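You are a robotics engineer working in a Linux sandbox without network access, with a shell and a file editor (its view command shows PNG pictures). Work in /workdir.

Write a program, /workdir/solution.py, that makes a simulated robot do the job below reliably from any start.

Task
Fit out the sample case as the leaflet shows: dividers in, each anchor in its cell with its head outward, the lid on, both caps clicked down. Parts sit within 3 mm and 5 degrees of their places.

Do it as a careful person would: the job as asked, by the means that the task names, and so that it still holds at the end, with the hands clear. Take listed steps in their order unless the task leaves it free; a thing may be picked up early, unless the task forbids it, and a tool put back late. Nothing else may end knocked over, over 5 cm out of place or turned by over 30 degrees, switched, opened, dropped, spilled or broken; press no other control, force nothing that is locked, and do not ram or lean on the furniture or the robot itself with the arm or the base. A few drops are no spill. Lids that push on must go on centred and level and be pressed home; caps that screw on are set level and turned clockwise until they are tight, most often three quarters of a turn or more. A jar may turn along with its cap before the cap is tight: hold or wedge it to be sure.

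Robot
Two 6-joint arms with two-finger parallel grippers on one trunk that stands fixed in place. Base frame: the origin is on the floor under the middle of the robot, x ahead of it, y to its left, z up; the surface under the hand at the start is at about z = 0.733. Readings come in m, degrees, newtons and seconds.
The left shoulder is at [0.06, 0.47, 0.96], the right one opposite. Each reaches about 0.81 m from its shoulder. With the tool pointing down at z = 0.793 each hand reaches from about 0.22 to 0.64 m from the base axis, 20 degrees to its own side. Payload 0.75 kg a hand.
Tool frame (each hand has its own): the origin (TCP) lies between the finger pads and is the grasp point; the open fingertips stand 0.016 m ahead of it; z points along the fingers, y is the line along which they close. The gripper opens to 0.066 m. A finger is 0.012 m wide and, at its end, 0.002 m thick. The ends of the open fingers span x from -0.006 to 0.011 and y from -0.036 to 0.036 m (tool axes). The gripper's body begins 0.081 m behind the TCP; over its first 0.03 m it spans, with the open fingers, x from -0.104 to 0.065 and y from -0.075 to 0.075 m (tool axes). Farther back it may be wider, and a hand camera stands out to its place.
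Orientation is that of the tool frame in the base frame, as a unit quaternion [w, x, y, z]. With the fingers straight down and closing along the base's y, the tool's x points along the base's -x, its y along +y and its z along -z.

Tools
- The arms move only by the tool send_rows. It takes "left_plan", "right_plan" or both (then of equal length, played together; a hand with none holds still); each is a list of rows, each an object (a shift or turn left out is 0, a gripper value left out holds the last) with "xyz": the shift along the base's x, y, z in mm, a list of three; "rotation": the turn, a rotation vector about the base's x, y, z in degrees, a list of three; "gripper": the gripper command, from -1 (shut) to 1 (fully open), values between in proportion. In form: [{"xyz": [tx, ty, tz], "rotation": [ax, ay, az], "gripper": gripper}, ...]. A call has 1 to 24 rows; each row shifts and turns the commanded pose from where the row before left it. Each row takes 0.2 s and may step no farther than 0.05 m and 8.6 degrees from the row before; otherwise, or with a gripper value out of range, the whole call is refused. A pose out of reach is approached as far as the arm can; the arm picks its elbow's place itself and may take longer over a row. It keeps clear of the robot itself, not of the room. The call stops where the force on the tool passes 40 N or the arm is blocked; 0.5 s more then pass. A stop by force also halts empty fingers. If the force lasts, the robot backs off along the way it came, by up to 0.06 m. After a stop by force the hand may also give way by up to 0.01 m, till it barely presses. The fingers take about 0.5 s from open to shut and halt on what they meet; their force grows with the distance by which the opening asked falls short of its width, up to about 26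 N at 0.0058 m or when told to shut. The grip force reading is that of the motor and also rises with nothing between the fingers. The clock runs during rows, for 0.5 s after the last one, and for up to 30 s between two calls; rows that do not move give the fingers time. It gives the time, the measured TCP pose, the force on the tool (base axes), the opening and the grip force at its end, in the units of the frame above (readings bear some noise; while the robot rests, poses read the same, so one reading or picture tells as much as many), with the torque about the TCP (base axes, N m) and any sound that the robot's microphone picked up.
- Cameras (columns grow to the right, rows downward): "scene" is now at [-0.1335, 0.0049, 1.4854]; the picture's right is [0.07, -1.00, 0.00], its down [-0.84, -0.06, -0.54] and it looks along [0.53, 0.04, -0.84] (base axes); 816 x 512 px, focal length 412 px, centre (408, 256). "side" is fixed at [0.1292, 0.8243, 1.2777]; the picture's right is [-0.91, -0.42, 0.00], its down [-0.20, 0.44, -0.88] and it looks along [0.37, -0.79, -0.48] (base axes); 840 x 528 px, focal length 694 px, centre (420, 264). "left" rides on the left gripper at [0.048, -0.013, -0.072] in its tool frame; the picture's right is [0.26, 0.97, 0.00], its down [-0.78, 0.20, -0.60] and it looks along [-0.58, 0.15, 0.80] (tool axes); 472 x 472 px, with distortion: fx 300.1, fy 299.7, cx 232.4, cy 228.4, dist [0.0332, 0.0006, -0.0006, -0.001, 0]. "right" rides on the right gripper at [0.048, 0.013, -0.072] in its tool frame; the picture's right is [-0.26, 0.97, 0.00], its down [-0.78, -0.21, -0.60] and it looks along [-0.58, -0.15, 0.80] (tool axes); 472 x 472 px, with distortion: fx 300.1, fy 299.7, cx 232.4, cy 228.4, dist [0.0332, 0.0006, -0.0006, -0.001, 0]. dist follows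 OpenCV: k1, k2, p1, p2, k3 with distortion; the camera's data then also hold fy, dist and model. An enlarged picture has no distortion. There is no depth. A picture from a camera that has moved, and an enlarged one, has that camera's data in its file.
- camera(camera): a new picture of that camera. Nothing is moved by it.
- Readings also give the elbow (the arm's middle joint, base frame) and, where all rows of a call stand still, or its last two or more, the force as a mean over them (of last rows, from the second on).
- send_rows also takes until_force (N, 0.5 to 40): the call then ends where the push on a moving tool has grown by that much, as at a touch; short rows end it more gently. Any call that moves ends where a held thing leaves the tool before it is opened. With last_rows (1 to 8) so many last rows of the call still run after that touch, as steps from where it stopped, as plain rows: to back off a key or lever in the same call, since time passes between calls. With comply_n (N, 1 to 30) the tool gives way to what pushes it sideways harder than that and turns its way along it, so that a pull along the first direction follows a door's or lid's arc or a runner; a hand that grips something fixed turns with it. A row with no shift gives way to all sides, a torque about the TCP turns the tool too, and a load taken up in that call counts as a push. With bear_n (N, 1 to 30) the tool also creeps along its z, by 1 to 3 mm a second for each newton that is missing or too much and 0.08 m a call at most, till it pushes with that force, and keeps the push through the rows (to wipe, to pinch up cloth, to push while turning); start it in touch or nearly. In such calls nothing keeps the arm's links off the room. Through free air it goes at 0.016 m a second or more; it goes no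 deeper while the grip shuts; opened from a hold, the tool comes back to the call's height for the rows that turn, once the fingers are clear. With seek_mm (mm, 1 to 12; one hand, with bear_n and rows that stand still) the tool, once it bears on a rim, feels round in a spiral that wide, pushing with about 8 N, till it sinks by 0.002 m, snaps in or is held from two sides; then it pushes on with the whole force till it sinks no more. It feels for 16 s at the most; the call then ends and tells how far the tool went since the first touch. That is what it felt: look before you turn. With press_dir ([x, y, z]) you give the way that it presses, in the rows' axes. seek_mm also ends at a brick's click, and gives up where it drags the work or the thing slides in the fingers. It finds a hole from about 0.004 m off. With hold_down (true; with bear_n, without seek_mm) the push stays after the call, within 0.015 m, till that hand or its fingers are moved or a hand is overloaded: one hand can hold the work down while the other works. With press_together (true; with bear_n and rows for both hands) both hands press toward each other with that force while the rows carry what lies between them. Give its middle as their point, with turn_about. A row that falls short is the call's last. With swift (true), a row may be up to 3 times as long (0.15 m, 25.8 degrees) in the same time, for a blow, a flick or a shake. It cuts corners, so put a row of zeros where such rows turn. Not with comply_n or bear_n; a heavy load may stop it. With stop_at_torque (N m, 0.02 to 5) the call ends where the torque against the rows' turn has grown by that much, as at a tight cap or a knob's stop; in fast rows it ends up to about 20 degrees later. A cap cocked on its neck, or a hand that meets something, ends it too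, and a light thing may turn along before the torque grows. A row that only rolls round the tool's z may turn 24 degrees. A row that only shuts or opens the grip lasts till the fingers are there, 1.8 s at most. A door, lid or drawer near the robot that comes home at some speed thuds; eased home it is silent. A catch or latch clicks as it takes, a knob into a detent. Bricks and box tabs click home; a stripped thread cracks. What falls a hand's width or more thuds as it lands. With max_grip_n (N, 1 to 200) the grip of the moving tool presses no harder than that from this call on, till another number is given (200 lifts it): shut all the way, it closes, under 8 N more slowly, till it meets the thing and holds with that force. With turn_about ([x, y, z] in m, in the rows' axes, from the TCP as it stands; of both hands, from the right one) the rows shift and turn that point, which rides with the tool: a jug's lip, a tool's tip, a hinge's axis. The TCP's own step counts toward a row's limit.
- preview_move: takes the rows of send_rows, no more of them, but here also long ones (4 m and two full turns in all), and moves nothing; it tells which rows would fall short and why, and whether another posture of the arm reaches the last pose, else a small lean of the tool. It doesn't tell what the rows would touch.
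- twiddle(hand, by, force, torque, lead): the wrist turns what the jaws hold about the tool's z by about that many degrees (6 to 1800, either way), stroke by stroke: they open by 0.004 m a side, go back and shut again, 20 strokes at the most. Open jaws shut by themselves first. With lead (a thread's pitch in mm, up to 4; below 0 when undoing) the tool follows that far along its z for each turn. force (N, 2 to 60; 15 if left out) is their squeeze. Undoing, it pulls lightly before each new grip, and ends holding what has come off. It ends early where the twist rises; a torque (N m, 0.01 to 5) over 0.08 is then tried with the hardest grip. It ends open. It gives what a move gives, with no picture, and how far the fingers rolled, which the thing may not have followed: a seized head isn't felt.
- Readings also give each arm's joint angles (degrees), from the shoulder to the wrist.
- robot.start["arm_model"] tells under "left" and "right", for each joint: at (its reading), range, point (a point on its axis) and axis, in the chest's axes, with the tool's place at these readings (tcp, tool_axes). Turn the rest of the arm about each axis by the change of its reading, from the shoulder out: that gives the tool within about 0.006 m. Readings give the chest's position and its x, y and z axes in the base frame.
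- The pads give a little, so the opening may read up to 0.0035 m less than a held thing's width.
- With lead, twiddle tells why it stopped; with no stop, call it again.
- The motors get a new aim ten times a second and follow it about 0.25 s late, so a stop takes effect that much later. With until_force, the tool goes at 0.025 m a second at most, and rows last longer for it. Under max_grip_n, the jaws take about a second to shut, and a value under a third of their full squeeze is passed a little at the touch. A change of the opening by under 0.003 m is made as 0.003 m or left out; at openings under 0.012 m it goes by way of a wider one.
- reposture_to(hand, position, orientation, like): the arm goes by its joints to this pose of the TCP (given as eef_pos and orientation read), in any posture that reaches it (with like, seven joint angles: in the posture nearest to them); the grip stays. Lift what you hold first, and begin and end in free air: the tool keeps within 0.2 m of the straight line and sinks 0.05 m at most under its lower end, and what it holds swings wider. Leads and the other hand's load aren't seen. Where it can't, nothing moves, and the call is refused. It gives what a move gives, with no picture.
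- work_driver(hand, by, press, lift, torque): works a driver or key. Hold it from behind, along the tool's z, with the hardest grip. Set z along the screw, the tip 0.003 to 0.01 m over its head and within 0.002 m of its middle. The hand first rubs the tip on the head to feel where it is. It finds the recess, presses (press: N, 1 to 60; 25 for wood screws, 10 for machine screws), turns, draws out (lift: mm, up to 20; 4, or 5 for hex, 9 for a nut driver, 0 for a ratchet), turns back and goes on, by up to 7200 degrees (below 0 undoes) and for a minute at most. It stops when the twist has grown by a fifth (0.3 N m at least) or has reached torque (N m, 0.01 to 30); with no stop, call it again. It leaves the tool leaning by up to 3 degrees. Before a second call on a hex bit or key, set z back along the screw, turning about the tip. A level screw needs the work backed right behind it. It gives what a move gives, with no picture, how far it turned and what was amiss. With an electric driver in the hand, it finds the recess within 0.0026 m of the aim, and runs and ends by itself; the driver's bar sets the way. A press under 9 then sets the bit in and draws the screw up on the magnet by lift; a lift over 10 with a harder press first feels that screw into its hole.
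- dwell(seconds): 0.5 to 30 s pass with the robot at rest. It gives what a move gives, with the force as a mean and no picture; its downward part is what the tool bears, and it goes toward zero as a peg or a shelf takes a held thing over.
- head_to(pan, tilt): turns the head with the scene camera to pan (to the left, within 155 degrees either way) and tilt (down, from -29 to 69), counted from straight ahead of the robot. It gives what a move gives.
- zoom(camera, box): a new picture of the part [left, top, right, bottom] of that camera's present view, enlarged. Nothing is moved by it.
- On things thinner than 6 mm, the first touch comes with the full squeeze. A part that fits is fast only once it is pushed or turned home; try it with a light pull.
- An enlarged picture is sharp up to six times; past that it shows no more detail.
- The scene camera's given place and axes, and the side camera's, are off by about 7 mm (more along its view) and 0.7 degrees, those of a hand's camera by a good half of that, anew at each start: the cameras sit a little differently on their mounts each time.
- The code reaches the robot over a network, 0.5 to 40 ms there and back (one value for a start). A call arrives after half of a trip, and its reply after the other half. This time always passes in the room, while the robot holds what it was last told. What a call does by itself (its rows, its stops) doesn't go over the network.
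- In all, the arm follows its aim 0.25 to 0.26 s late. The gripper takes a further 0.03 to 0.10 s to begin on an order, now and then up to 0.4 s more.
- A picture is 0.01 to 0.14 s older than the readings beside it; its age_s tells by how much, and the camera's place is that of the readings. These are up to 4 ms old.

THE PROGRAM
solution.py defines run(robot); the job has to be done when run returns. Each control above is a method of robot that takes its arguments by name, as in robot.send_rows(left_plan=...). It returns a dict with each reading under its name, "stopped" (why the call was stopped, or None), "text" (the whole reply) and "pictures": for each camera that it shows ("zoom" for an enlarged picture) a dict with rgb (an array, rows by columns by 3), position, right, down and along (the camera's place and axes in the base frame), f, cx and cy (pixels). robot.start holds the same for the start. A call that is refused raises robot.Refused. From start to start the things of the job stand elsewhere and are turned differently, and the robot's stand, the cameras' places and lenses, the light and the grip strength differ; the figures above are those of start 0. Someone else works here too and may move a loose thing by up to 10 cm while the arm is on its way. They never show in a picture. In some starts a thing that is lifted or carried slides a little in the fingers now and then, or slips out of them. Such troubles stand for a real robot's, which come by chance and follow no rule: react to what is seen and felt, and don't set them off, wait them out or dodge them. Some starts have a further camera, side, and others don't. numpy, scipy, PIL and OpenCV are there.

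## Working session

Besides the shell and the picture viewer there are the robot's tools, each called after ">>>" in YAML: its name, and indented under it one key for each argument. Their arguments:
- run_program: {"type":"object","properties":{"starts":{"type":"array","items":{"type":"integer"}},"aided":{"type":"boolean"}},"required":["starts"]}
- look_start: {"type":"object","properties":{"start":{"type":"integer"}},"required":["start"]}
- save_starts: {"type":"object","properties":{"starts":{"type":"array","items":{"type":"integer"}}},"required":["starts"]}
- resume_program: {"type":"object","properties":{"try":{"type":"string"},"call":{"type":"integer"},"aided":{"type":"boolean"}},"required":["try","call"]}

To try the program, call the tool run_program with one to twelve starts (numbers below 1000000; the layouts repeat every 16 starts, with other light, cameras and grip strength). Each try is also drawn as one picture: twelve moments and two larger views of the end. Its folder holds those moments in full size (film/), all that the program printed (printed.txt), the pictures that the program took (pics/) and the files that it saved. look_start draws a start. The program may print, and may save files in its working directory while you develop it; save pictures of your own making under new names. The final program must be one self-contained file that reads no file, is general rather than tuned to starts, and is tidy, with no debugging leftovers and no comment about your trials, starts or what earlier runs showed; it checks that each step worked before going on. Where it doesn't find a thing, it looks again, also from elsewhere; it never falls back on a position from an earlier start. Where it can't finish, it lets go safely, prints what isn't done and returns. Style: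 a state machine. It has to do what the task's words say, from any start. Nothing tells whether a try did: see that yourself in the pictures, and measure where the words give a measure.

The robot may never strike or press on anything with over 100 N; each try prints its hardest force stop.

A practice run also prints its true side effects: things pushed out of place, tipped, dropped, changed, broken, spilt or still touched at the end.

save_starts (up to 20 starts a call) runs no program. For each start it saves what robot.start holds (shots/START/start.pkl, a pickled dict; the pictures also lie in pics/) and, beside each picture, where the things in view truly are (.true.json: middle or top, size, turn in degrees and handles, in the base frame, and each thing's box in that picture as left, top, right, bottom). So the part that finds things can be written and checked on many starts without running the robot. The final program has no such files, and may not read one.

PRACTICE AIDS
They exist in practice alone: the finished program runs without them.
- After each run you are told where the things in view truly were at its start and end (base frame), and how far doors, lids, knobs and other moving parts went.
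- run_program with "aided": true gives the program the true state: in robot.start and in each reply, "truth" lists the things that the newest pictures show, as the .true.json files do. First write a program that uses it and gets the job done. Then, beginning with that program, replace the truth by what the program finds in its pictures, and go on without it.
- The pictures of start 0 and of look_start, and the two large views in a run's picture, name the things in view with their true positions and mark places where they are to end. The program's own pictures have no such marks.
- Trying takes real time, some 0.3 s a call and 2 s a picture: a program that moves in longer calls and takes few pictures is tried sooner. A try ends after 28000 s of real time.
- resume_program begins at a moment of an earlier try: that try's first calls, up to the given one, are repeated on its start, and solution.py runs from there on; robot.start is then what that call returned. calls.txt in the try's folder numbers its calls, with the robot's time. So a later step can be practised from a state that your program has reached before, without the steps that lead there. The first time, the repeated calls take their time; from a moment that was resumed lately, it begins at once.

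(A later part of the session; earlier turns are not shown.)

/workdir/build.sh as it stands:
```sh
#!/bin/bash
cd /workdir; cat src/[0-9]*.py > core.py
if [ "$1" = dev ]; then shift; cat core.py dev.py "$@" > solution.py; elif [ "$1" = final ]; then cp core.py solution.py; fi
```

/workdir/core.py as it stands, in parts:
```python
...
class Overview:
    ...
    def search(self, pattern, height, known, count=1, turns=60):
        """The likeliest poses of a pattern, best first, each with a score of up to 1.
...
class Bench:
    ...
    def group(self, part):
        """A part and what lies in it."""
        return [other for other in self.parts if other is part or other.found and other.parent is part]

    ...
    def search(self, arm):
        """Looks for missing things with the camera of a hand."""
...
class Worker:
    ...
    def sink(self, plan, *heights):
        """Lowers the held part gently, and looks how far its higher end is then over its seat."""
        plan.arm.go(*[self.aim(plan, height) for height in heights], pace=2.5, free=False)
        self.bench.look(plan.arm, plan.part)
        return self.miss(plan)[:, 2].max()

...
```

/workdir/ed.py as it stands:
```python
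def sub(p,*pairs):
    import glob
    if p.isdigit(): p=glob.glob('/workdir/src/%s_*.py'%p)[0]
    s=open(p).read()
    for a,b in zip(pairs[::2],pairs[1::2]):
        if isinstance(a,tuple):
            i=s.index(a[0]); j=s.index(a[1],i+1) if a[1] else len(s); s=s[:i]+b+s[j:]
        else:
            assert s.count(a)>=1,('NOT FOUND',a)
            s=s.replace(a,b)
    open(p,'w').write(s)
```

```bash
cd /workdir && cat src/70_parts.py
```

```text
# ---------------------------------------------------------------------------------------------- parts

HALF_TURN = turn(z=np.pi)
QUARTER_TURNS = [turn(z=k * np.pi / 2) for k in range(4)]
SLIDES = [spread(x=-5), spread(x=5)]
CELL_LEANS = (0, -9, 9, -17, 17, -24, 24, -32)  # degrees by which a hand may lean along a cell
ANY_COLOUR = range(WOOD, PAPER)

Grasp = collections.namedtuple("Grasp", "pose width gap cost")
Grasp.__doc__ = "The hand's pose in a part's frame, the part's width there, the opening to come with, and a handicap."


def pinch(point, yaw, lean=0, depth=3.0):
    """The hand's pose with its fingertips a little past a point, leaning about the line along which it closes.

    The angles are in degrees.
    """
    return shift(*point) @ downward(yaw * DEG, lean * DEG) @ shift(z=depth) @ inverse(PINCH)


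def perches_on(heights, half_length):
    """The steps that lift each end of a part by one of the heights."""
    return [spread(z=(a + b) / 2, ry=(a - b) / (2 * half_length) / DEG) for a in heights for b in heights]


def slips_by(depths, swing):
    """The steps by which a part may slide along, sink by one of the depths and turn by up to swing degrees."""
    ways = itertools.product((0, -11, 11), depths, range(-swing, swing + 1, 8))
    return [spread(x=x, z=-depth, ry=angle) for x, depth, angle in sorted(ways, key=norm)[1:]]


class Part(Body):
    """A thing on the table. Its pose counts only while it is found, and so is the thing that it lies in.

    pattern, height and turns tell how to search an overview for it, lies how it may rest on a spot found so,
    and proof what share of its outline has to show there.
    seats are the poses in the case in which it is where it belongs; entry is the height over a seat at which it
    begins to go in, drop the height from which it may fall into it, and slack how far the fingers open for that.
    play is how far a look may correct its pose, and twist how far it may correct its roll between the fingers.
    strays are the ways in which it may have shifted unseen, perches those in which it may have stuck over its seat,
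    and slips those in which it may have moved in a hand.
    """

    pattern, height, turns, lies, proof = None, 0, 36, [np.eye(4)], 0.5
    seats, symmetries, entry, drop, slack = [], [np.eye(4)], 0, 0, 14
    play, twist, strays, perches, slips = spread(0.5, 0.5, rz=0.5), spread(), SLIDES, [], []

    def __init__(self, name, shape):
        super().__init__(name, shape)
        self.found = False
        self.bounds = Shape([(UNKNOWN, box(*zip(shape.low, shape.high)))]).wireframe(15)

    def known(self):
        return all(frame.found for frame in self.lineage() if isinstance(frame, Part))

    def middle(self):
        return apply(self.world(), (self.shape.low + self.shape.high) / 2)

    def corners(self, margin=0.0):
        return apply(self.world(), box(*zip(self.shape.low - margin, self.shape.high + margin)))

    def ends(self):
        """The points of the part that must be right when it goes into its seat."""
        return np.array([[self.shape.low[0], 0, 0], [self.shape.high[0], 0, 0]])

    def miss(self, seat):
        """How far the ends of a part that lies in the case are from their places in a seat."""
        return min((apply(self.pose, self.ends()) - apply(seat @ symmetry, self.ends())
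                    for symmetry in self.symmetries), key=norm)

    def in_case(self):
        return isinstance(self.parent, Case) and self.found

    def sits_in(self, seat):
        return self.in_case() and np.abs(self.miss(seat)).max() < 2.6

    def seated(self):
        return any(self.sits_in(seat) for seat in self.seats)

    def stance(self):
        """The frame in which its grasps are given."""
        return self.world()

    def grasps(self, final):
        """The ways to take it: for putting it into its seat if final, else for setting it down elsewhere."""
        return []

    def suits(self, hand, leeway=0):
        """Whether a hand that grips it in that pose can put it into its seat, with some degrees of leeway."""
        return True

    def hand_at(self, grasp):
        return self.stance() @ grasp.pose

    def hand_for(self, target, hand, final):
        """Where a hand that holds the part has to go so that the part comes to a target."""
        return target @ inverse(self.world()) @ hand


class Leaflet(Part):
    pattern = [(ANY_COLOUR, [patch(222, 40)])]
    lies = [turn(z=k * np.pi / 2) @ shift(x=-40) for k in (-1, 1)]


class Case(Part):
    pattern, height, lies = [((FELT,), [patch(CASE_X - 14, CASE_Y - 14)])], 21, QUARTER_TURNS

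    def grasps(self, final):
        spots = [((x, k * (CASE_Y - WALL / 2)), 0) for x in (-80, -50, -20, 20, 50, 80) for k in (-1, 1)]
        spots += [((k * (CASE_X - WALL / 2), y), 90) for y in (-66, -38, 38, 66) for k in (-1, 1)]
        return [Grasp(pinch((*point, RIM - depth), yaw + flip, lean), WALL, gap, abs(lean) / 100 + cost)
                for point, yaw in spots for flip in (0, 180) for lean in (0, -12, 12, -25, 25, -38)
                for depth, gap, cost in ((15, 26, 0), (5, 18, 1.5))]

    @staticmethod
    def viewpoints():
        """The poses of an open hand in which its camera looks into all the cells."""
        return [Grasp(side @ shift(55 - 5.5 * lean, 0, 290) @ downward(0, lean * DEG), 0, FULL_GAP, abs(lean) / 100)
                for side in (np.eye(4), HALF_TURN) for lean in (0, 10, -10, -20)]

    @staticmethod
    def distances(points):
        """How far points of the case's frame lie outside its outline, seen from above."""
        sizes = np.abs(points[..., :2])
        return np.minimum(*[np.linalg.norm(np.maximum(sizes - half, 0), axis=-1)
                            for half in ([CASE_X, CASE_Y], [LID_X, 12])])


class Rack(Part):
    pattern = [((RED,), [patch(CROSS_HALF, 9, y=-52)]), ((WHITE,), [patch(LONG_HALF, 48, y=13)])]
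    height, lies = 22, QUARTER_TURNS


class Divider(Part):
    symmetries, entry = [np.eye(4), HALF_TURN], RIM - FLOOR
    height, proof, slips = DIVIDER_HEIGHT / 2, 0.7, slips_by((0, 8, 16), 40)

    def __init__(self, rack, slot):
        self.cross = slot == 0
        if self.cross:
            super().__init__("cross divider", divider_shape(RED, CROSS_HALF, GROOVES, True))
            self.seats = [shift(z=FLOOR) @ turn(z=np.pi / 2)]
        else:
            super().__init__(f"long divider {slot}", divider_shape(WHITE, LONG_HALF, (0.0,), False))
            self.seats = [shift(y=y, z=FLOOR) for y in GROOVES]
        self.pose, self.parent, self.found = shift(y=RACK_PITCH * (slot - 2), z=RACK_FLOOR), rack, True
        self.pattern = [(self.shape.colours[:1], [patch(self.shape.high[0], 6)])]
        self.perches = perches_on((0, 8, 16, 24, 30), self.shape.high[0])

    @property
    def play(self):
        return Part.play if self.parent is None else spread(0.5, 0.1, rx=0.3, rz=0.05)

    def grasps(self, final):
        return [Grasp(pinch((x, 0, DIVIDER_HEIGHT - depth), yaw, lean), 3, 17, cost + abs(lean) / 60 + abs(x) / 100)
                for x in ((0, -36, 36) if self.cross else (-20, 20, -40, 40))
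                for yaw in (0, 180) for lean in (0, -10, 10, -20, 20, -30)
                for depth, cost in ((11, 0), (7, 0.6), (4, 1.4))]


class Anchor(Part):
    height, turns, proof = 10, 24, 0.6
    entry, slack, slips = RIM - FLOOR, 3.2, slips_by([0], 24)
    drop = 11.0  # any deeper in a cell, upright fingers have no room to open
    perches = [spread(y=y, z=z, ry=k * z) for y in (-4, 4) for z, k in ((0, 0), (10, -1), (10, 1))]

    # The rolls, in degrees, in which it is sought. It is set aside with the first and seated with the last:
    # a hook that lies flat would roll away at the least jolt, so it gets its heavy side turned down.
    ROLLS = {"eye": (0, -60, 60, 0), "hook": (-55, 0, -180, -125, -90)}

    FLAT = 30  # the roll from one flat of the washer's rim, on which it can rest, to the next
    HEAD = box(range(24, 49), range(-13, 14), [0])  # the points at which the kinds differ

    def __init__(self, metal, head):
        super().__init__(f"{METAL_NAME[metal]} {head} anchor", anchor_shape(metal, head))
        self.metal, self.pattern = metal, [((metal,), [patch(46, 4.5)])]
        self.round, self.lopsided, rolls = head not in self.ROLLS, head == "hook", self.ROLLS.get(head, [0])
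        self.play, self.twist = spread(0.5, 0.5, rx=0 if self.round else 1, rz=0.5), spread(rx=4 * self.lopsided)
        self.strays = SLIDES + [spread(y=y, rx=0 if self.round else -5 * y) for y in (-5, 5)]
        self.washer = WASHER_AT[head]
        self.waist = min(0, self.washer - 21)  # where it is best taken
        self.lies = [side @ lying_anchor(head, roll)
                     for roll in dict.fromkeys(rolls) for side in (np.eye(4), HALF_TURN)]
        outward = turn(z=np.pi * (CELL_X[metal] < 0))
        self.seats = [shift(CELL_X[metal], CELL_Y[head], FLOOR) @ outward @ lying_anchor(head, rolls[-1])]

    def sits_in(self, seat):
        return self.in_case() and np.all(np.abs(self.miss(seat)) < [9, 13, 5])

    def off_centre(self):
        """How far it lies from the middle of its cell: toward its head, and across the case."""
        return self.miss(self.seats[0]).mean(axis=0)[:2] * [np.sign(CELL_X[self.metal]), 1]

    def stance(self):
        return self.world() @ turn(x=-roll_of(self.world()))

    def to_roll(self, target):
        """By how many degrees it is to be rolled on its way to a target, so that it lands there without rolling."""
        angle = 0 if self.round else wrap(roll_of(target) - roll_of(self.world())) / DEG
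        return angle if self.lopsided else self.FLAT * round(angle / self.FLAT)

    def tilt_at(self, target, hand):
        """How far a hand that grips it in that pose will be tilted about its axis when it is at a target."""
        grasp = inverse(self.world()) @ hand
        return wrap(roll_of(target) - np.arctan2(-grasp[1, 2], -grasp[2, 2]))

    def suits(self, hand, leeway=0):
        return not self.lopsided or abs(self.tilt_at(self.seats[0], hand)) < (9 + leeway) * DEG

    def grasps(self, final):
        """The hand may be tilted about the anchor's axis: to get at it, or to roll it on the way.

        A hook is best taken so that the fingers don't hide its bow from the hand's camera.
        """
        to_roll = self.to_roll((self.seats if final else self.lies)[0])
        if not final:
            tilts = range(-40, 41, 10) if self.round else range(-45, 46, 5)
            ways = (0, -20, self.washer - 16 - self.waist), range(-54, 37, 6), tilts
        elif self.round:
            ways = [0], CELL_LEANS, (0, -self.FLAT, self.FLAT)
        else:
            ways = [0], CELL_LEANS, [np.clip(-to_roll, -37, 37)] if abs(to_roll) < 41 else []
        return [Grasp(turn(x=tilt * DEG) @ pinch((self.waist + x, 0, 0), yaw, lean, 3.5 - abs(tilt) / 30),
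                      2 * SLEEVE_RADIUS, 30 - abs(tilt) / 4,
                      abs(lean) / 100 + max(abs(tilt), abs(tilt + to_roll)) / 30 + abs(x) / 60
                      + self.lopsided * yaw / 500)
                for yaw, x, lean, tilt in itertools.product((0, 180), *ways)]

    @staticmethod
    def touches(x, gap):
        """The ways to set the fingertips, that far apart, astride its sleeve."""
        height = np.sqrt(SLEEVE_RADIUS ** 2 - gap ** 2 / 4)
        return [Grasp(pinch((x, 0, height + 5 * np.sin(abs(lean) * DEG)), yaw, lean, 0), 0, gap, abs(lean) / 40)
                for yaw in (0, 180) for lean in CELL_LEANS]

    def hand_for(self, target, hand, final):
        """The anchor is rolled on from its target as far as it takes to spare the hand a needless or a great tilt.

        A round one has to come down on a flat. A hook will roll back by itself, so it is shifted as well.
        """
        tilt, limit = self.tilt_at(target, hand), 0 if final or self.round else 30 * DEG
        roll = np.clip(tilt, -limit, limit) - tilt
        if self.round and not final:
            roll = self.FLAT * DEG * round(roll / DEG / self.FLAT)
        way = np.cross(target[:3, 0], UP) * np.clip(roll * self.lies[0][2, 3], -2, 2) * self.lopsided
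        return shift(*way) @ target @ turn(x=roll) @ inverse(self.world()) @ hand


class Lid(Part):
    pattern = [((RED,), [patch(LID_X, 2, y=k * (LID_Y - 4)) for k in (-1, 1)]
                + [patch(2, LID_Y, x=k * (LID_X - 4)) for k in (-1, 1)])]
    height, turns = 3, 90
    pane = Shape([(UNKNOWN, box((0.5 - LID_X, LID_X - 0.5), (0.5 - LID_Y, LID_Y - 0.5), (0.5, LID_PANE - 0.1)))])
    seats, symmetries, entry, drop, slack = [shift(z=RIM)], [np.eye(4), HALF_TURN], PIN_TOP - RIM, 3, 18
    perches, slips = perches_on((0, PIN_TOP - RIM), PIN_X), slips_by((0, 7), 16)

    def grasps(self, final):
        ways = [(90, 2 * HANDLE_X, 32, 0), (0, 2 * HANDLE_Y, FULL_GAP, 1)]
        return [Grasp(pinch((0, 0, HANDLE_TOP - 9), yaw + flip, lean), width, gap, cost + abs(lean) / 60)
                for yaw, width, gap, cost in ways for flip in (0, 180) for lean in range(-48, 37, 6)]


class Cap(Part):
    pattern, height, turns = [((BLACK,), [lathe([(0, 8)], 2)])], 10, 1
    seats = [shift(x=k * PIN_X, z=RIM + LID_PANE) for k in (-1, 1)]
    symmetries, entry = [turn(z=yaw * DEG) for yaw in range(0, 360, 30)], PIN_TOP - RIM - LID_PANE
    drop, play, perches = 5, spread(0.5, 0.5), [spread(z=z) for z in (0, 5, 10)]

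    def ends(self):
        return np.array([[0, 0, 0], [0, 0, 10]])

    def sits_in(self, seat):
        return self.in_case() and np.all(np.abs(self.miss(seat)) < [3.5, 3.5, 9])

    def grasps(self, final):
        return [Grasp(pinch((0, 0, 10), yaw, lean), 2 * CAP_RADIUS, 36, abs(lean) / 50)
                for yaw in range(0, 360, 15) for lean in ((0, -12, 12, -24) if final else range(-55, 41, 5))]

    def touches(self):
        """The ways to put the fingertips on top of it."""
        return [Grasp(pinch((0, 0, CAP_HEIGHT), yaw, lean, depth=0), 0, 0, abs(lean) / 15)
                for yaw in range(0, 360, 15) for lean in (0, -10, 10, -20, 20)]
```

```bash
cd /workdir && grep -n "PIN_TOP\|^RIM\|LID_PANE\|WASHER_AT\|SLEEVE_RADIUS\|CAP_HEIGHT" src/20_models.py | head -12 | cut -c1-170; sed -n '/^def anchor_shape/,/^def lying/p' src/20_models.py; cat tmp/common.py | head -120
```

```text
7:PIN_X, PIN_TOP = 125.7, 49.7
11:LID_X, LID_Y, LID_FRAME, LID_HEIGHT, LID_PANE = 135.5, 96.5, 8.0, 4.2, 3.5
13:CAP_RADIUS, CAP_HEIGHT = 10.0, 17.7
14:SLEEVE_RADIUS, WASHER_RADIUS = 7.0, 12.0
22:WASHER_AT = {"eye": 10.4, "hook": 10.4, "dome": 27.0, "stud": 31.0, "countersunk": 47.0}
111:                   (BRASS, lathe([(RIM, 4), (PIN_TOP - 1.5, 4), (PIN_TOP, 2.5)], 2) + [s * PIN_X, 0, 0])]
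140:    pieces = [(BLACK, box((-HANDLE_X, HANDLE_X), (-HANDLE_Y, HANDLE_Y), (LID_PANE, HANDLE_TOP)))]
149:    return Shape([(BLACK, lathe([(0, CAP_RADIUS), (CAP_HEIGHT - 2.5, CAP_RADIUS), (CAP_HEIGHT, 7)], 2, 32))])
154:    at, tail = WASHER_AT[head], -49.5 if head in ("eye", "hook") else -49.0
155:    solids = [lathe([(tail, SLEEVE_RADIUS), (tail + 12, 5.5)], 0),
156:              lathe([(tail + 12, SLEEVE_RADIUS), (at, SLEEVE_RADIUS)], 0)]
158:        solids.append(lathe([(at - 6, SLEEVE_RADIUS), (at, WASHER_RADIUS), (at + 2, WASHER_RADIUS)], 0))
def anchor_shape(metal, head):
    """An anchor along x, with its middle at the origin and its head toward +x."""
    at, tail = WASHER_AT[head], -49.5 if head in ("eye", "hook") else -49.0
    solids = [lathe([(tail, SLEEVE_RADIUS), (tail + 12, 5.5)], 0),
              lathe([(tail + 12, SLEEVE_RADIUS), (at, SLEEVE_RADIUS)], 0)]
    if head == "countersunk":
        solids.append(lathe([(at - 6, SLEEVE_RADIUS), (at, WASHER_RADIUS), (at + 2, WASHER_RADIUS)], 0))
    else:
        solids += [lathe([(at, WASHER_RADIUS), (at + 2.2, WASHER_RADIUS)], 0),
                   lathe([(at + 2.2, 9.0), (at + 10, 9.0)], 0, 12)]
    if head == "stud":
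        solids.append(lathe([(41, 4.7), (47.5, 4.7), (49, 3.5)], 0, 12))
    elif head == "dome":
        solids.append(lathe([(37, 8), (41, 8), (44, 7.4), (46.6, 5.7), (48.4, 3.1), (49, 0.8)], 0, 12))
    elif head != "countersunk":
        solids.append(lathe([(20, 3.5), (25, 3.5)], 0, 8))
        section = lathe([(0, 3.3)], 0, 10) + [0, -10.5, 0]
        angles = np.linspace(-60, 170, 11) if head == "hook" else np.linspace(0, 360, 16)
        rings = [apply(shift(x=34.7) @ turn(z=(a + 90) * DEG), section) for a in angles]
        solids += [np.vstack(pair) for pair in zip(rings, rings[1:])]
    flat_ends = [(tail, SLEEVE_RADIUS)] + [(at + 2, WASHER_RADIUS)] * (head == "countersunk")
    mirrors = [lathe([(x - 0.05, r - 0.3), (x + 0.05, r - 0.3)], 0) for x, r in flat_ends if metal == SILVER]
    return Shape([(metal, solid) for solid in solids] + [(UNKNOWN, mirror) for mirror in mirrors])


def lying_anchor(head, roll):

def _look(s,f,arm,part=None):
    say('look',arm.side[0],part.name if part else '',*['%.2f'%v for v in [f.share(p,c) for p in (None,part) for c in (arm.camera,s.camera,s.arms[arm is s.arms[0]].camera)]],'dh',(difference(arm.hand.pose,s._h)/U).round(1),*(('grip',(difference(arm.grip.pose,PINCH)/U).round(1)) if arm.held else ())); overlay(f,'')
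hook(Bench,'look',after=_look,before=lambda s,arm,part=None:setattr(s,'_h',arm.hand.pose))
if "QUIET" not in globals(): hook(Arm,"go",after=lambda s,r,*g,**k:say('  go',g[-1][:3,3].round(0),'miss',(difference(s.hand.pose,g[-1])/U).round(1)))
hook(Arm,'set_gap',after=lambda s,r,g:say('  gap',round(g,1),'->',round(s.gap,1),s.drive.reading('finger_force')))
if "QUIET" not in globals(): hook(Arm,"press",after=lambda s,r,g:say('  pressed',g,r,s.hand.pose[:3,3],[(np.array(l[2][s.side+'_eef_pos'])*1000).round(1).tolist() for l in RB.log[-3:]],RB.log[-3][2][s.side+'_force']))
hook(Worker,'sink',after=lambda s,r,p,*h:say('  sink',h,s.miss(p).round(1).ravel()))
def true_of(part):
    if not RB.truth: return
    C=tpose(RB.truth['wooden sample case']); C[2,3]=RB.truth['wooden sample case']['foot_top_z'][0]*1000
    T=RB.whites if 'long' in part.name else [RB.truth.get({'cross divider':'red cross divider'}.get(part.name,part.name))]
    if T[0] is None: return
    me=apply(inverse(B.case.world()),part.middle()); L=min((inverse(C)@tpose(t) for t in T),key=lambda L:norm(L[:3,3]-me))
    return min(((L[:3,3]-apply(s,(part.shape.low+part.shape.high)/2)).round(1) for s in part.seats),key=norm)
def seen_of(p): return min((p.miss(s) for s in p.seats),key=norm).round(1).ravel() if p.parent is B.case and p.found else None
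hook(Worker,'seat',after=lambda s,r,p:say('SEATED',p.part.name,seen_of(p.part),'true',true_of(p.part),'roll %.0f'%(roll_of(p.part.world())/DEG)),before=lambda s,p:say('SEAT',p.part.name,p.arm.side,(np.arcsin(p.part.hand_at(p.grasp)[2,:2])/DEG).round(),'roll %.0f'%(roll_of(p.part.world())/DEG)))
hook(Worker,'set_aside',before=lambda s,p:say('ASIDE',p.part.name,p.arm.side,p.part.middle().round(),(np.arcsin(p.part.hand_at(p.grasp)[2,:2])/DEG).round(),p.target[:3,3].round(),'roll %.0f'%(roll_of(p.part.world())/DEG)),after=lambda s,r,p:say('LAID',p.part.name,(difference(inverse(p.target)@p.part.world(),np.eye(4))/U).round(1)))
hook(Worker,'slide_case',before=lambda s,p:say('SLIDE',p.arm.side,p.grasp.pose[:3,3].round(),len(p.target),[(*t[:2,3].round().tolist(),round(yaw_of(t)/DEG)) for t in (p.target[0],p.target[-1])]))
for _n in ('roll_to_centre','push_outward'): hook(Worker,_n,before=lambda s,p:setattr(s,'_o',(p.part.off_centre().round(1),true_of(p.part))),after=lambda s,r,p:say('ROLLED',p.part.name,p.arm.side,p.grasp.gap,*s._o,'->',Anchor.off_centre(p.part).round(1),true_of(p.part)))
hook(Worker,'click_down',after=lambda s,r,p:say('CLICKED',p.part.name,p.arm.side,r,seen_of(p.part)))
hook(Bench,'survey',before=lambda s:snap(s,'survey'),after=lambda s,r:say('SURVEY missing',[p.name for p in s.parts if not p.known()],'case',s.case.pose[:2,3].round(),round(yaw_of(s.case.pose)/DEG),s.label_seen,RB.truth.get('wooden sample case',{}).get('yaw')))
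def _insp(s,r,**k):
    A=[a for a in s.anchors if a.seated()]
    if A: say('INSPECT x',np.array([a.off_centre()[0] for a in A]).round(1),'y',np.array([a.off_centre()[1] for a in A]).round(1),'not seated',[p.name for p in s.kit if not p.seated()][:4],*[seen_of(p) for p in s.kit[-3:] if p.parent is s.case])
    if A and RB.truth: say('   TRUE x',np.array([true_of(a)[0] for a in A]),'y',np.array([true_of(a)[1] for a in A]))
hook(Bench,'inspect',before=lambda s,**k:snap(s,'inspect'),after=_insp)
hook(Bench,'search',before=lambda s,a:snap(s,'search',a.side),after=lambda s,r,a:say('SEARCH',a.side,'missing',[p.name for p in s.parts if not p.known()]))
def _init(s,r,rb):
    global B,P,W,J
    J,B,P,W=s,s.bench,s.planner,s.worker
hook(Job,'__init__',after=_init)
hook(Job,'run',after=lambda s,r:say('RESULT undone',[p.name for p in s.undone()]))
```

```bash
cd /workdir && sed -n 790,812p runs/058_start183/printed.txt | cut -c1-170
```

```text
1199 1669   go [345. 460.  49.] miss [ 0.7 -0.2  1.2  0.1 -0.1 -0.1]
1200 1670   go [345. 459. 117.] miss [ 1.5  0.1  2.1  0.  -0.3 -0.3]
1201 1674   go [348. 156. 117.] miss [-1.   2.9 -1.  -0.   0.3  0.5]
1204 1674 look l first cap 0.92 0.86 0.83 0.88 0.93 1.00 dh [ 0.3 -0.2 -1.3  0.2  0.2  0. ] grip [ 0.7  0.1 -1.2  0.  -0.1 -0. ]
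1205 1678   go [349. 156.  84.] miss [ 0.8  0.5 -0.  -0.1 -0.1  0.5]
1208 1678 look l first cap 0.89 0.87 0.83 0.92 0.85 1.00 dh [ 0.2  0.3 -0.3  0.1  0.  -0. ] grip [ 0.7  0.1 -1.1  0.1 -0.7 -0. ]
1209 1682   go [349. 156.  76.] miss [-0.2 -0.   0.2  0.1 -0.1  0. ]
1212 1682 look l first cap 0.89 0.87 0.83 0.95 1.00 1.00 dh [ 0.1  0.   0.2  0.1 -0.   0. ] grip [ 0.8  0.1 -1.1  0.2 -1.4 -0. ]
1213 1686   go [350. 156.  66.] miss [ 0.1 -0.2  0.1 -0.   0.1 -0.1]
1216 1686 look l first cap 0.89 0.87 0.83 0.97 1.00 1.00 dh [-0.2  0.1  0.  -0.   0.  -0.1] grip [ 0.7  0.1 -0.8  0.2 -1.8 -0. ]
1216 1686   sink (12.200000000000003, 5.200000000000003) [-0.  -0.1  5.1 -0.  -0.1  5.1]
1217 1690   go [350. 156.  66.] miss [-0.2 -0.1 -0.2 -0.1  0.1  0.1]
1220 1690 look l first cap 0.94 0.88 0.82 0.95 1.00 1.00 dh [ 0.3 -0.2 -0.5  0.  -0.1 -0. ] grip [ 0.9  0.2 -1.3  0.2 -2.1 -0. ]
1220 1690   sink (4.200000000000003,) [ 0.2 -0.3  4.   0.1 -0.3  4. ]
1221 1693   go [350. 156.  65.] miss [-0.1 -0.5 -0.8 -0.1 -0.1  0.1]
1224 1693 look l first cap 0.96 0.87 0.83 0.97 1.00 1.00 dh [ 0.1  0.3  0.1 -0.  -0.1 -0. ] grip [ 0.9  0.2 -1.1  0.3 -2.3 -0. ]
1224 1693   sink (4,) [ 0.1 -0.2  3.1  0.1 -0.1  3.1]
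1225 1697   gap 32.9 -> 32.9 0.1
1226 1699   go [349. 156.  94.] miss [ 0.4 -0.4  0.4 -0.1  0.1 -0.1]
1229 1699 look l first cap 0.94 0.87 0.81 0.94 0.97 0.66 dh [-0.4 -0.3  0.1 -0.1 -0.1  0.1]
1229 1699 SEATED first cap [ 0.  -0.9  0.   0.  -0.9  0. ] true None roll 0
1230 1703   go [349. 155.  94.] miss [-0.3  0.5  0.1  0.1  0.  -0. ]
1231 1706   go [348. 152. 105.] miss [ 1.4  0.5  1.1 -0.  -0.   0.3]
```

```bash
cd /workdir && cat > tmp/t83.py <<'E'
import glob,re,sys
for f in sorted(glob.glob('runs/05[5-8]_start*/printed.txt')):
    cur=None; out=[]
    for l in open(f):
        m=re.search(r'SEAT (lid|\w+ cap)',l)
        if m: cur=m.group(1); out.append(cur[0].upper()+':')
        if 'SEATED' in l and cur:
            m=re.search(r'\[([^\]]*)\]',l); out.append('=>'+(m.group(1).split()[2] if m else 'None')); cur=None
        if cur and 'sink' in l:
            v=[float(x) for x in re.search(r'\[([^\]]*)\]',l).group(1).split()]; out.append('%.1f'%max(v[2],v[5]))
        if cur and 'pressed' in l: out.append('P')
    print(f[5:17],*out)
E
./py tmp/t83.py; sed -n '/^class Drive/,$p' src/60_arm.py
```

```text
055_start170
056_start167
056_start169
057_start167 L: 8.6 2.3 0.6 =>0. F: 5.2 5.1 4.6 =>0. S: 5.6 3.6 5.4 =>0.
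057_start169 L: 10.0 5.0 0.9 =>0. F: 4.8 4.3 4.5 =>0. S: 6.1 5.0 4.2 =>0.
057_start171 L: 10.6 5.8 3.3 P =>-0. F: 7.1 4.0 3.2 =>0. S: 4.8 3.4 3.2 =>0.
057_start172 L: L: 9.8 3.8 1.8 P =>0. F: 8.5 5.1 4.0 =>0. S: 5.4 4.2 3.5 =>0.
057_start173 L: 9.8 3.7 0.4 =>0. L: 9.7 7.2 1.8 P =>-0. F: 6.1 5.0 5.3 =>0. S: 6.1 4.8 4.9 =>0.
057_start174 L: 9.6 2.2 0.3 =>-0. F: 5.6 5.0 4.1 =>-0. S: 4.9 4.6 3.7 =>0.
057_start175 L: 8.8 1.7 0.2 =>-0. L: 12.6 2.5 0.8 =>0. L: 9.6 2.5 0.5 =>0. F: 6.7 6.1 5.6 =>0. S: 5.8 3.8 3.9 =>0.
057_start176 L: 9.0 4.1 1.3 =>0. F: 4.1 3.2 3.4 =>-0. S: 6.3 5.0 5.0 =>0.
057_start177 L: 10.2 4.0 0.9 =>0. F: 4.7 4.2 3.2 =>0. S: 4.9 4.1 4.2 =>-0.
057_start178 L: 9.1 5.1 1.0 =>-0. F: 8.3 5.3 4.0 =>-0. S: 4.9 2.9 3.7 =>-0.
057_start179 L: 7.9 4.3 1.1 =>-0. F: 5.6 4.2 3.9 =>-0. S: 4.2 2.1 2.4 =>-0.
057_start180 L: 9.9 2.9 0.4 =>-0. F: 5.4 4.4 3.7 =>0. S: 6.0 4.8 4.8 =>0.
058_start181 L: 9.3 6.1 3.1 =>0. F: F: 8.2 4.5 3.6 =>0. S: 5.2 4.8 4.7 =>0.
058_start182 L: 9.6 6.5 4.0 =>0. F: 5.9 4.3 3.9 =>0. S: 6.1 5.1 4.8 =>0.
058_start183 L: 10.8 7.3 2.2 =>0. F: 5.1 4.0 3.1 =>0. S: S: 5.5 3.5 3.5 =>0.
058_start184 L: 7.8 7.0 4.6 P =>-0. F: 6.8 6.1 2.5 =>0. S: 7.4 5.0 4.9 =>-0.
058_start185 L: 10.2 7.6 3.6 =>-0. F: 5.1 4.2 1.9 =>0. S: 5.4 4.2 3.2 =>0.
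058_start186 L: 9.5 5.9 1.7 =>0. F: 5.6 4.3 3.1 =>-0. S: 5.8 4.3 4.7 =>0.
058_start187 L: 8.0 7.2 1.3 =>0. F: 6.4 6.6 9.7 9.9 8.4 7.2 7.9 7.0 9.2 6.5 6.8 5.7 5.8 =>0. S: 5.6 5.1 4.2 =>-0.
058_start188 L: 8.5 8.0 2.0 =>0. F: 5.7 5.8 4.5 =>-0. S: 6.1 4.6 4.6 =>-0.
058_start189 L: 10.8 7.3 3.3 =>0. F: 5.3 5.0 4.7 =>0. S: 5.3 3.8 4.5 =>0.
058_start190 L: 8.3 6.9 2.9 =>0. F: 4.8 4.6 4.3 =>-0. S: 5.6 5.7 4.5 =>0.
058_start191
058_start192 L: 11.5 8.7 3.9 =>0. F: 5.5 3.6 3.2 =>0. S: 5.4 4.7 4.6 =>0.
class Drive:
    """Takes an arm's joints to given angles in spite of their sag and friction."""

    FRICTION = np.array([0.23, 0.71, 0.41, 0.07, 0.06, 0.30]) * DEG
    STIFFNESS = np.array([43, 265, 227, 10, 37, 10]) * 1000  # N mm per radian

    def __init__(self, link, side):
        self.link, self.side, self.chain = link, side, Chain(link.robot.start, side)
        self.command, self.gain = self.command_for(self.joints()), FIRST_GAIN

    def reading(self, name):
        return np.array(self.link.readings[f"{self.side}_{name}"])

    def pose(self):
        return pose_of(self.reading("eef_pos") * 1000,
                       Rotation.from_quat(np.roll(self.reading("orientation"), -1)).as_matrix())

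    def joints(self):
        return self.chain.refine(self.pose(), self.reading("joint angles")[JOINTS] * DEG)

    def command_for(self, joints, heading=0.0):
        """The pose to ask for so that the joints, coming along with the given signs, stop at these angles."""
        pose, rates = self.chain.forward(joints)
        hand = WRIST_BEHIND * np.cross(rates[3:].T, pose[:3, 2])[:, 2] / 300
        wrist = rates[2] / 300 - hand
        sag = [0, 0.833 * wrist[1] - 0.342 * wrist[2] + 0.103 * hand[1] - 0.175,
               0.601 * wrist[2] + 0.442 * hand[2] + 0.06, 0.74 * hand[3], 0, 0]
        return self.chain.forward(joints + np.array(sag) * DEG + heading * self.FRICTION)[0]

    def rows_to(self, command):
        step, self.command = difference(command, self.command), command
        count = int(max(norm(step[:3]) / 48, norm(step[3:]) / (8.4 * DEG))) + 1
        return [{"xyz": (step[:3] / count).tolist(), "rotation": (step[3:] / count / DEG).tolist()}
                for _ in range(count)]

    def rows_along(self, path):
        reached, heading, rows = self.joints(), np.zeros(6), []
        for joints in path:
            moving = np.abs(joints - reached) > 0.03 * DEG
            heading, reached = np.where(moving, np.sign(joints - reached), heading), np.where(moving, joints, reached)
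            rows += self.rows_to(self.command_for(joints, heading))
        return rows

    def send(self, rows, **options):
        """Plays the rows. Where they end early, the commanded pose is known only roughly afterwards."""
        for first in range(0, len(rows), 24):
            reply = self.link.act("send_rows", **{f"{self.side}_plan": rows[first:first + 24]}, **options)
            reason = reply["stopped"] or ("out of reach" if "out of reach" in reply["text"] else None)
            if reason:
                self.command, self.gain = self.pose(), FIRST_GAIN
                raise Setback(f"the {self.side} arm stopped: {reason}")

    def trim(self, wanted):
        """Learns from the miss at the end of a move through free air."""
        miss = difference(self.pose(), self.chain.forward(wanted)[0])
        limit = spread(16, 16, 16, 3, 3, 3) * self.gain ** 2
        self.command = moved(self.command, np.clip(miss * self.gain, -limit, limit))
        self.gain = max(0.25, self.gain * 0.7)


class Arm:
    """An arm with its hand and camera, steered in the table's frame."""

    def __init__(self, link, side):
        self.link, self.side, self.sign = link, side, 1 if side == "left" else -1
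        self.drive = Drive(link, side)
        self.calibration, self.correction = Calibration(self.drive.chain), np.zeros(6)
        self.hand, self.forearm = Body("hand", palm_shape()), Body("forearm", forearm_shape())
        self.fingers = [Body("finger", finger_shape(k, UNKNOWN, 1.0), parent=self.hand) for k in (-1, 1)]
        self.bodies = [self.hand, self.forearm] + self.fingers
        picture = link.picture(side)
        self.camera = Camera(side, picture, inverse(self.drive.pose()) @ given_pose(picture), self.hand)
        self.plan, self.grip, self.calibrated = None, Frame(PINCH, self.hand), False
        self.update()

    @property
    def chain(self):
        return self.calibration.chain

    @property
    def gap(self):
        return float(self.drive.reading("finger_gap")) * 1000

    @property
    def held(self):
        return self.plan.part if self.plan else None

    def feels(self, width):
        """Whether the shut fingers have stopped on something that wide."""
        return max(0.8, width - 4.5) < self.gap < width + 2

    def pinches(self):
        return self.gap > 0.8 and self.drive.reading("finger_force") > 5

    def update(self):
        self.hand.pose = moved(self.chain.forward(self.drive.joints())[0], self.correction)
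        for k, finger in zip((-1, 1), self.fingers):
            finger.pose = shift(y=k * self.gap / 2)
        wrist = wrist_of(self.hand.pose)
        back = unit(self.drive.reading("elbow") * 1000 - USUAL_TABLE_HEIGHT * UP - wrist)
        self.forearm.pose = shift(*wrist) @ turn(z=bearing(back)) @ turn(y=-np.arcsin(back[2]))

    def seen_at(self, covariance):
        """Takes over the hand's pose as just fitted, as far as the joints' readings allow.

        With a covariance, in the hand's axes, the pose is trusted enough to learn from it.
        """
        joints, axes = self.drive.joints(), block_diag(self.hand.pose[:3, :3], self.hand.pose[:3, :3])
        if covariance is not None:
            self.calibration.learn(joints, self.hand.pose, axes @ covariance @ axes.T)
        miss, grip = difference(self.hand.pose, self.chain.forward(joints)[0]), self.grip.world()
        self.correction = miss / max(1, np.abs(miss / MAX_CORRECTION).max())
        self.update()
        self.grip.place(grip, self.hand)

    def view(self, points=None):
        """The whole view of the hand's camera, or a close-up of some points."""
        part = None if points is None else self.camera.box_around(points)
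        return View(self.camera, self.link.picture(self.side, part))

    def as_read(self, pose):
        """Where in the base frame the robot takes a hand to be that is truly at a pose."""
        return self.drive.chain.forward(self.chain.solve(pose))[0]

    def within_reach(self, pose):
        """The pose, drawn toward the shoulder if the arm would have to stretch out for it."""
        inward = unit((self.chain.shoulder - wrist_of(pose)) * [1, 1, 0])
        return shift(*inward * max(0, self.chain.stretch(pose) - 594)) @ pose

    def path(self, goals, pace, start=None):
        """Joint angles, one set for each row, on straight lines through the goals, slowing down at each."""
        path = [self.drive.joints() if start is None else self.chain.solve(start)]
        for goal in (moved(goal, -self.correction) for goal in goals):
            first, last = path[-1], self.chain.solve(goal)
            origin = self.chain.forward(first)[0]
            way = difference(goal, origin)
            count = int(max(norm(way[:3]) / pace, max(norm(way[3:]), abs(last - first)[5]) / (5.5 * DEG))) + 2
            for share in (1 - np.cos(np.pi * np.arange(1, count) / count)) / 2:
                joints = first + (last - first) * share
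                pose = pose_of(origin[:3, 3] + way[:3] * share, self.chain.forward(joints)[0][:3, :3])
                path.append(self.chain.solve(pose) if self.chain.stretch(pose) < 595 else joints)
            path.append(last)
        return path[1:]

    def level_stops(self, start, end, depth=2):
        """Waypoints between two poses, with which a leaning hand does not tip its load as it turns."""
        axes = self.chain.forward((self.chain.solve(start) + self.chain.solve(end)) / 2)[0][:3, :3]
        tip = np.cross(axes @ unit(start[2, :3] + end[2, :3]), UP)
        middle = self.within_reach(pose_of((start + end)[:3, 3] / 2, rotation(unit(tip) * np.arcsin(norm(tip))) @ axes))
        if not depth or norm(tip) < 0.1 or self.chain.strain(middle) > 1.5:
            return []
        return [*self.level_stops(start, middle, depth - 1), middle, *self.level_stops(middle, end, depth - 1)]

    def go(self, *goals, gap=None, pace=28, free=True):
        """Moves the hand through the goals, by about pace mm a row. free tells that it will touch nothing."""
        path = self.path(goals, pace)
        rows = self.drive.rows_along(path) + [{}, {}]
        if gap is not None:
            rows[0]["gripper"] = 2 * gap / FULL_GAP - 1
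        self.play(rows)
        if free:
            self.drive.trim(path[-1])

    def is_at(self, goal, points, tolerance):
        """Whether points of the hand's frame are within the tolerance (level, upright) of their places at the goal."""
        miss = apply(self.hand.pose, points) - apply(goal, points)
        return np.linalg.norm(miss[:, :2], axis=1).max() < tolerance[0] and np.abs(miss[:, 2]).max() < tolerance[1]

    def settle(self, goal, points, tolerance):
        """Goes to a goal nearby, with a few more tries if the readings show a miss."""
        for _ in range(4):
            self.go(goal, pace=6)
            if self.is_at(goal, points, tolerance):
                return
        if not self.is_at(goal, [PINCH[:3, 3]], np.add(tolerance, 5)):
            raise Setback(f"the {self.side} hand is held back")

    def press(self, force):
        """Presses straight down with the fingertips, by about force N, and eases off."""
        joints = self.drive.joints()
        pose, rates = self.drive.chain.forward(joints)
        give = rates.T @ np.r_[-UP, np.cross(pose[:3, :3] @ PINCH[:3, 3], -UP)] / Drive.STIFFNESS
        forces = np.linspace(0, force, int(force / 2.5) + 2)
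        for stroke, heading in ((forces, np.sign(give)), (forces[::-2], 0.0), ([0], 0.0)):
            self.play([row for step in stroke
                       for row in self.drive.rows_to(self.drive.command_for(joints + give * step, heading))] + [{}])

    def dipped(self, joints, depth):
        """The joint angles after the shoulder alone has lowered the hand by that much."""
        return joints - np.eye(6)[1] * depth / self.chain.forward(joints)[1][2, 1]

    def stroke(self, depth, way):
        """Dips the fingertips and sweeps them along a short level way.

        The shoulder alone dips and the wrist alone sweeps, so the other joints' friction does not spoil the way.
        """
        start = self.drive.joints()
        pose, rates = self.chain.forward(start)
        sweep = np.r_[0, 0, 0, np.linalg.solve(rates[3:, 3:], np.cross(pose[:3, 2], way) / (WRIST_BEHIND + FINGERTIP))]
        down = self.dipped(start, depth)
        self.play(self.drive.rows_along([*np.linspace(start, down, 5), down, *np.linspace(down, down + sweep, 6)]))

    def ease_off(self):
        """Lifts the fingertips slowly off what they have stroked."""
        pressing, clear = (self.dipped(self.drive.joints(), depth) for depth in (2, -7))
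        self.play(self.drive.rows_along([pressing, *np.linspace(pressing, clear, 17)]) + [{}, {}])

    def hold(self, plan):
        """From now on the part, as the fingers have centred it, moves with the hand by way of a grip that may slide."""
        part = plan.part
        self.plan, self.grip.pose = plan, PINCH
        part.pose, part.parent = inverse(part.hand_at(plan.grasp) @ PINCH) @ part.world(), self.grip

    def rise(self, height):
        goal = self.within_reach(raised(self.hand.pose, height))
        self.go(goal, pace=8, free=False)
        shortfall = goal[2, 3] - self.hand.pose[2, 3]
        if shortfall > (height - 3 if self.held else height / 2):
            raise Setback(f"the {self.side} hand does not come free")
        if abs(shortfall) > 4:
            self.drive.gain = FIRST_GAIN

    def set_gap(self, gap):
        self.play([{"gripper": min(2 * gap / FULL_GAP - 1, 1)}, {}])

    def play(self, rows, **options):
        try:
            self.drive.send(rows, **options)
        finally:
            self.update()

    def park_pose(self):
        """Out of the way, with the camera looking across the table between the open fingers."""
        return shift(290, self.sign * 520, 300) @ downward(self.sign * 108 * DEG)

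    def find_camera(self, views):
        """Measures where the camera sits on the hand, from how it sees the fingers before different backgrounds."""
        fingers = [Body("finger", finger_shape(k, BLACK), shift(y=k * self.gap / 2), self.hand) for k in (-1, 1)]
        given, results = self.camera.pose, []
        for offset in sorted(itertools.product((0, -11, 11, -22, 22), (0, -11, 11, -22, 22), (0, -14, 14)), key=norm):
            self.camera.pose = given @ shift(*offset)
            Fit(views, fingers, fingers, {self.camera: spread(8, 8, 8)}, 12)
            fit = Fit(views, fingers, fingers, {self.camera: spread(3, 3, 3, 0.17, 0.17, 0.17)}, 4)
            results.append((fit.share(), self.camera.pose))
            if fit.share() > 0.65:
                break
        share, self.camera.pose = max(results, key=first)
        if share < 0.25:
            self.camera.pose = given
            raise Setback(f"the {self.side} camera does not see the fingers")
```

```bash
cd /workdir && cat > tmp/t84.py <<'E'
import glob,re,sys,numpy as np
np.set_printoptions(precision=1,suppress=True,linewidth=200)
n=0
for f in sorted(glob.glob('runs/0[3-5]*_start*/printed.txt')):
    prev=None; step=''
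    for l in open(f):
        m=re.search(r'(SEAT|CLICKED|ASIDE|ROLLED) (lid|\w+ cap|\w+)',l)
        if m: step+=' '+m.group(1)[0]+':'+m.group(2).split()[-1]
        m=re.search(r'INSPECT x \[([^\]]*)\] y \[([^\]]*)\]',l)
        if m:
            v=np.array([[float(x) for x in g.split()] for g in m.groups()])
            if v.shape[1]==10:
                if prev is not None and ('lid' in step or 'cap' in step) and 'R:' not in step:
                    n+=1; d=v-prev
                    if np.abs(d).max()>1.3: print(f[5:17],step,'\n    dx',d[0],'dy',d[1],'max',np.hypot(*v).max().round(1))
                prev=v; step=''
print(n)
E
./py tmp/t84.py
```

```text
034_start124  S:lid 
    dx [ 0.   0.   0.1 -0.1  0.  -0.3 -0.2 -0.2 -0.3 -0.2] dy [-0.2 -0.1 -0.1  0.  -0.1  3.4 -0.2  0.  -0.1 -0.1] max 3.7
047_start153  S:cap C:cap S:cap C:cap 
    dx [-2.2 -1.3 -1.  -1.2 -1.4  2.2 -0.1 -0.8  1.   1.2] dy [-0.4 -1.2 -0.4 -0.3 -0.4  0.  -4.2  0.3  0.6  0.4] max 3.5
053_start170  S:cap C:cap A:cap S:cap C:cap 
    dx [-4.1 -1.5 -0.3  0.1  1.1  5.2  3.   1.9  1.5  0. ] dy [3.6 1.  4.1 2.7 3.7 1.  0.5 1.  0.9 0.2] max 5.7
057_start167  S:lid 
    dx [-0.1  0.  -0.1  0.   0.   0.   0.  -0.1 -0.1  3.8] dy [0.1 0.1 0.1 0.2 0.2 0.  0.  0.1 0.1 0.1] max 2.2
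057_start173  S:lid 
    dx [-4.6 -0.9 -2.5 -0.9 -2.3  3.2  1.2  4.9 -4.   3.3] dy [-6.3  3.2 -5.2  4.5 -3.6 -4.9  2.   2.4 -0.9 -3.8] max 6.7
057_start173  A:lid 
    dx [ 0.   0.   0.1  0.   0.   0.6  0.4 -4.6  0.6  0. ] dy [ 0.2  0.2  0.1  0.   0.2  1.1  0.6 -0.5 -0.2  0.2] max 6.5
057_start175  S:lid 
    dx [-0.2  0.1 -0.2 -0.2  0.2 -0.3 -0.2 -0.2  0.2 -0.7] dy [-0.1 -0.1 -0.1  0.   0.1 -0.1  0.1  0.   0.   2.2] max 4.1
057_start175  A:lid 
    dx [ 0.   0.  -0.1  0.  -0.1  0.3  0.3  0.2 -0.1  0.6] dy [ 0.   0.   0.  -0.1 -0.1  0.   0.   0.  -0.1 -2.2] max 2.7
057_start175  S:lid 
    dx [ 0.1  0.  -0.1  0.1  0.3 -0.2 -0.2 -0.3 -0.2 -1. ] dy [-0.1 -0.1  0.   0.   0.1 -0.1  0.  -0.1  0.1  2.1] max 4.2
057_start175  A:lid 
    dx [-0.1 -0.1  0.  -0.1 -0.1  0.3  0.2  0.4  0.2  0.9] dy [-0.1 -0.1 -0.2 -0.1 -0.2 -0.1 -0.1 -0.1 -0.2 -2.2] max 2.9
057_start175  S:lid 
    dx [ 0.1  0.  -0.1  0.1  0.3 -0.3 -0.3 -0.5 -0.3 -0.9] dy [-0.1  0.1 -0.1 -0.1 -0.1 -0.1  0.  -0.1  0.   1.8] max 3.9
058_start183  S:cap C:cap S:cap 
    dx [ 0.1 -0.2 -0.1  0.2  3.  -0.3 -0.2  0.   0.4  0.5] dy [ 0.   0.   0.  -0.1 -0.1 -0.   0.   0.  -0.1  0. ] max 3.2
154
```

```bash
cd /workdir && ls -d runs/0[2-5]*_start* | wc -l; grep -H "slipped" runs/0[2-5]*_start*/printed.txt | cut -c1-140; echo; cat runs/05[0-8]_start*/printed.txt | grep "^Setback" | sed 's/left\|right/X/; s/gold \|silver //' | sort | uniq -c | sort -rn
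```

```text
134

     17 Setback: the hook anchor has rolled on.
     11 Setback: the case is not where it was.
     10 Setback: the eye anchor is not where it was.
      8 Setback: no hand reaches the cross divider.
      7 Setback: the first cap is not where it was.
      7 Setback: the X arm stopped: out of reach.
      5 Setback: the countersunk anchor is not where it was.
      4 Setback: the second cap is not where it was.
      2 Setback: the lid is not where it was.
      2 Setback: the X hand does not come to rest at the countersunk anchor.
      1 Setback: the X arm stopped: stopped in row 2 (left hand): the force on the tool passed its limit at 40 N (the readings are from after the stop); the commanded pose is now the measured one.
```

```bash
cd /workdir && cat > tmp/e1.py <<'E'
from ed import sub
sub('88','''            if self.sink(plan, entry + 2, entry - 5) < entry - 0.9 and self.sink(plan, entry + drop - 11) < entry - 4:
                if self.sink(plan, drop - 1) > drop + 1.5:
''','''            height = self.sink(plan, entry + 2, entry - 5 - drop / 5)
            if entry - 4 <= height < entry - 0.9:
                height = self.sink(plan, entry + drop / 2 - 10)
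            if height < entry - 4:
                if height > drop + 1.5 and self.sink(plan, drop - 1) > drop + 1.5:
''')
E
PYTHONPATH=. ./py tmp/e1.py && ./build.sh dev tmp/common.py
```

```text
(no output)
```

```bash
cd /workdir && grep -H "^Setback" runs/0*_start*/printed.txt | grep -v "rolled on\|not where it was\|out of reach" | sed 's/printed.txt//' | cut -c6-190 | uniq -c | tail -50; grep -il "slip" runs/0*_start*/*.txt | head
```

```text
      1 022_start3/:Setback: the right arm stopped: stopped in row 4 (right hand): the force on the tool passed its limit at 40 N (the readings are from after the stop); the commanded pose is n
      1 022_start7/:Setback: the left arm stopped: stopped in row 8 (left hand): the force on the tool passed its limit at 40 N (the readings are from after the stop); the commanded pose is now
     16 022_start7/:Setback: the case is not in sight.
      1 022_start9/:Setback: the left hand does not come to rest at the silver eye anchor.
     16 022_start9/:Setback: the case is not in sight.
      1 023_start3/:Setback: the left hand does not come free.
      1 024_start3/:Setback: the right arm can't take the pose for the long divider 1.
      8 024_start4/:Setback: there is no place for the lid.
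      2 025_start116/:Setback: the right hand has not got hold of the first cap.
      6 025_start116/:Setback: the cross divider does not go in.
      2 025_start116/:Setback: the right hand does not come free.
     14 025_start116/:Setback: send_rows was refused: 1.3515151515151516 is not a number from -1 to 1.
      1 025_start120/:Setback: the left arm stopped: stopped in row 2 (left hand): the force on the tool passed its limit at 40 N (the readings are from after the stop); the commanded pose is n
      1 025_start123/:Setback: the left arm can't take the pose for the gold hook anchor.
      1 034_start125/:Setback: the left arm stopped: stopped in row 2 (left hand): the force on the tool passed its limit at 40 N (the readings are from after the stop); the commanded pose is n
     17 041_start136/:Setback: the right camera does not see the fingers.
      1 041_start143/:Setback: the left arm stopped: stopped in row 2 (left hand): the force on the tool passed its limit at 40 N (the readings are from after the stop); the commanded pose is n
      1 041_start147/:Setback: the left hand is held back.
      8 047_start144/:Setback: no hand reaches the gold eye anchor.
      1 047_start157/:Setback: the right arm stopped: stopped in row 5 (right hand): the held thing left the tool; the commanded pose is now the measured one.
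      8 053_start167/:Setback: no hand reaches the cross divider.
      2 057_start167/:Setback: the left hand does not come to rest at the silver countersunk anchor.
      1 057_start177/:Setback: the left arm stopped: stopped in row 2 (left hand): the force on the tool passed its limit at 40 N (the readings are from after the stop); the commanded pose is n
```

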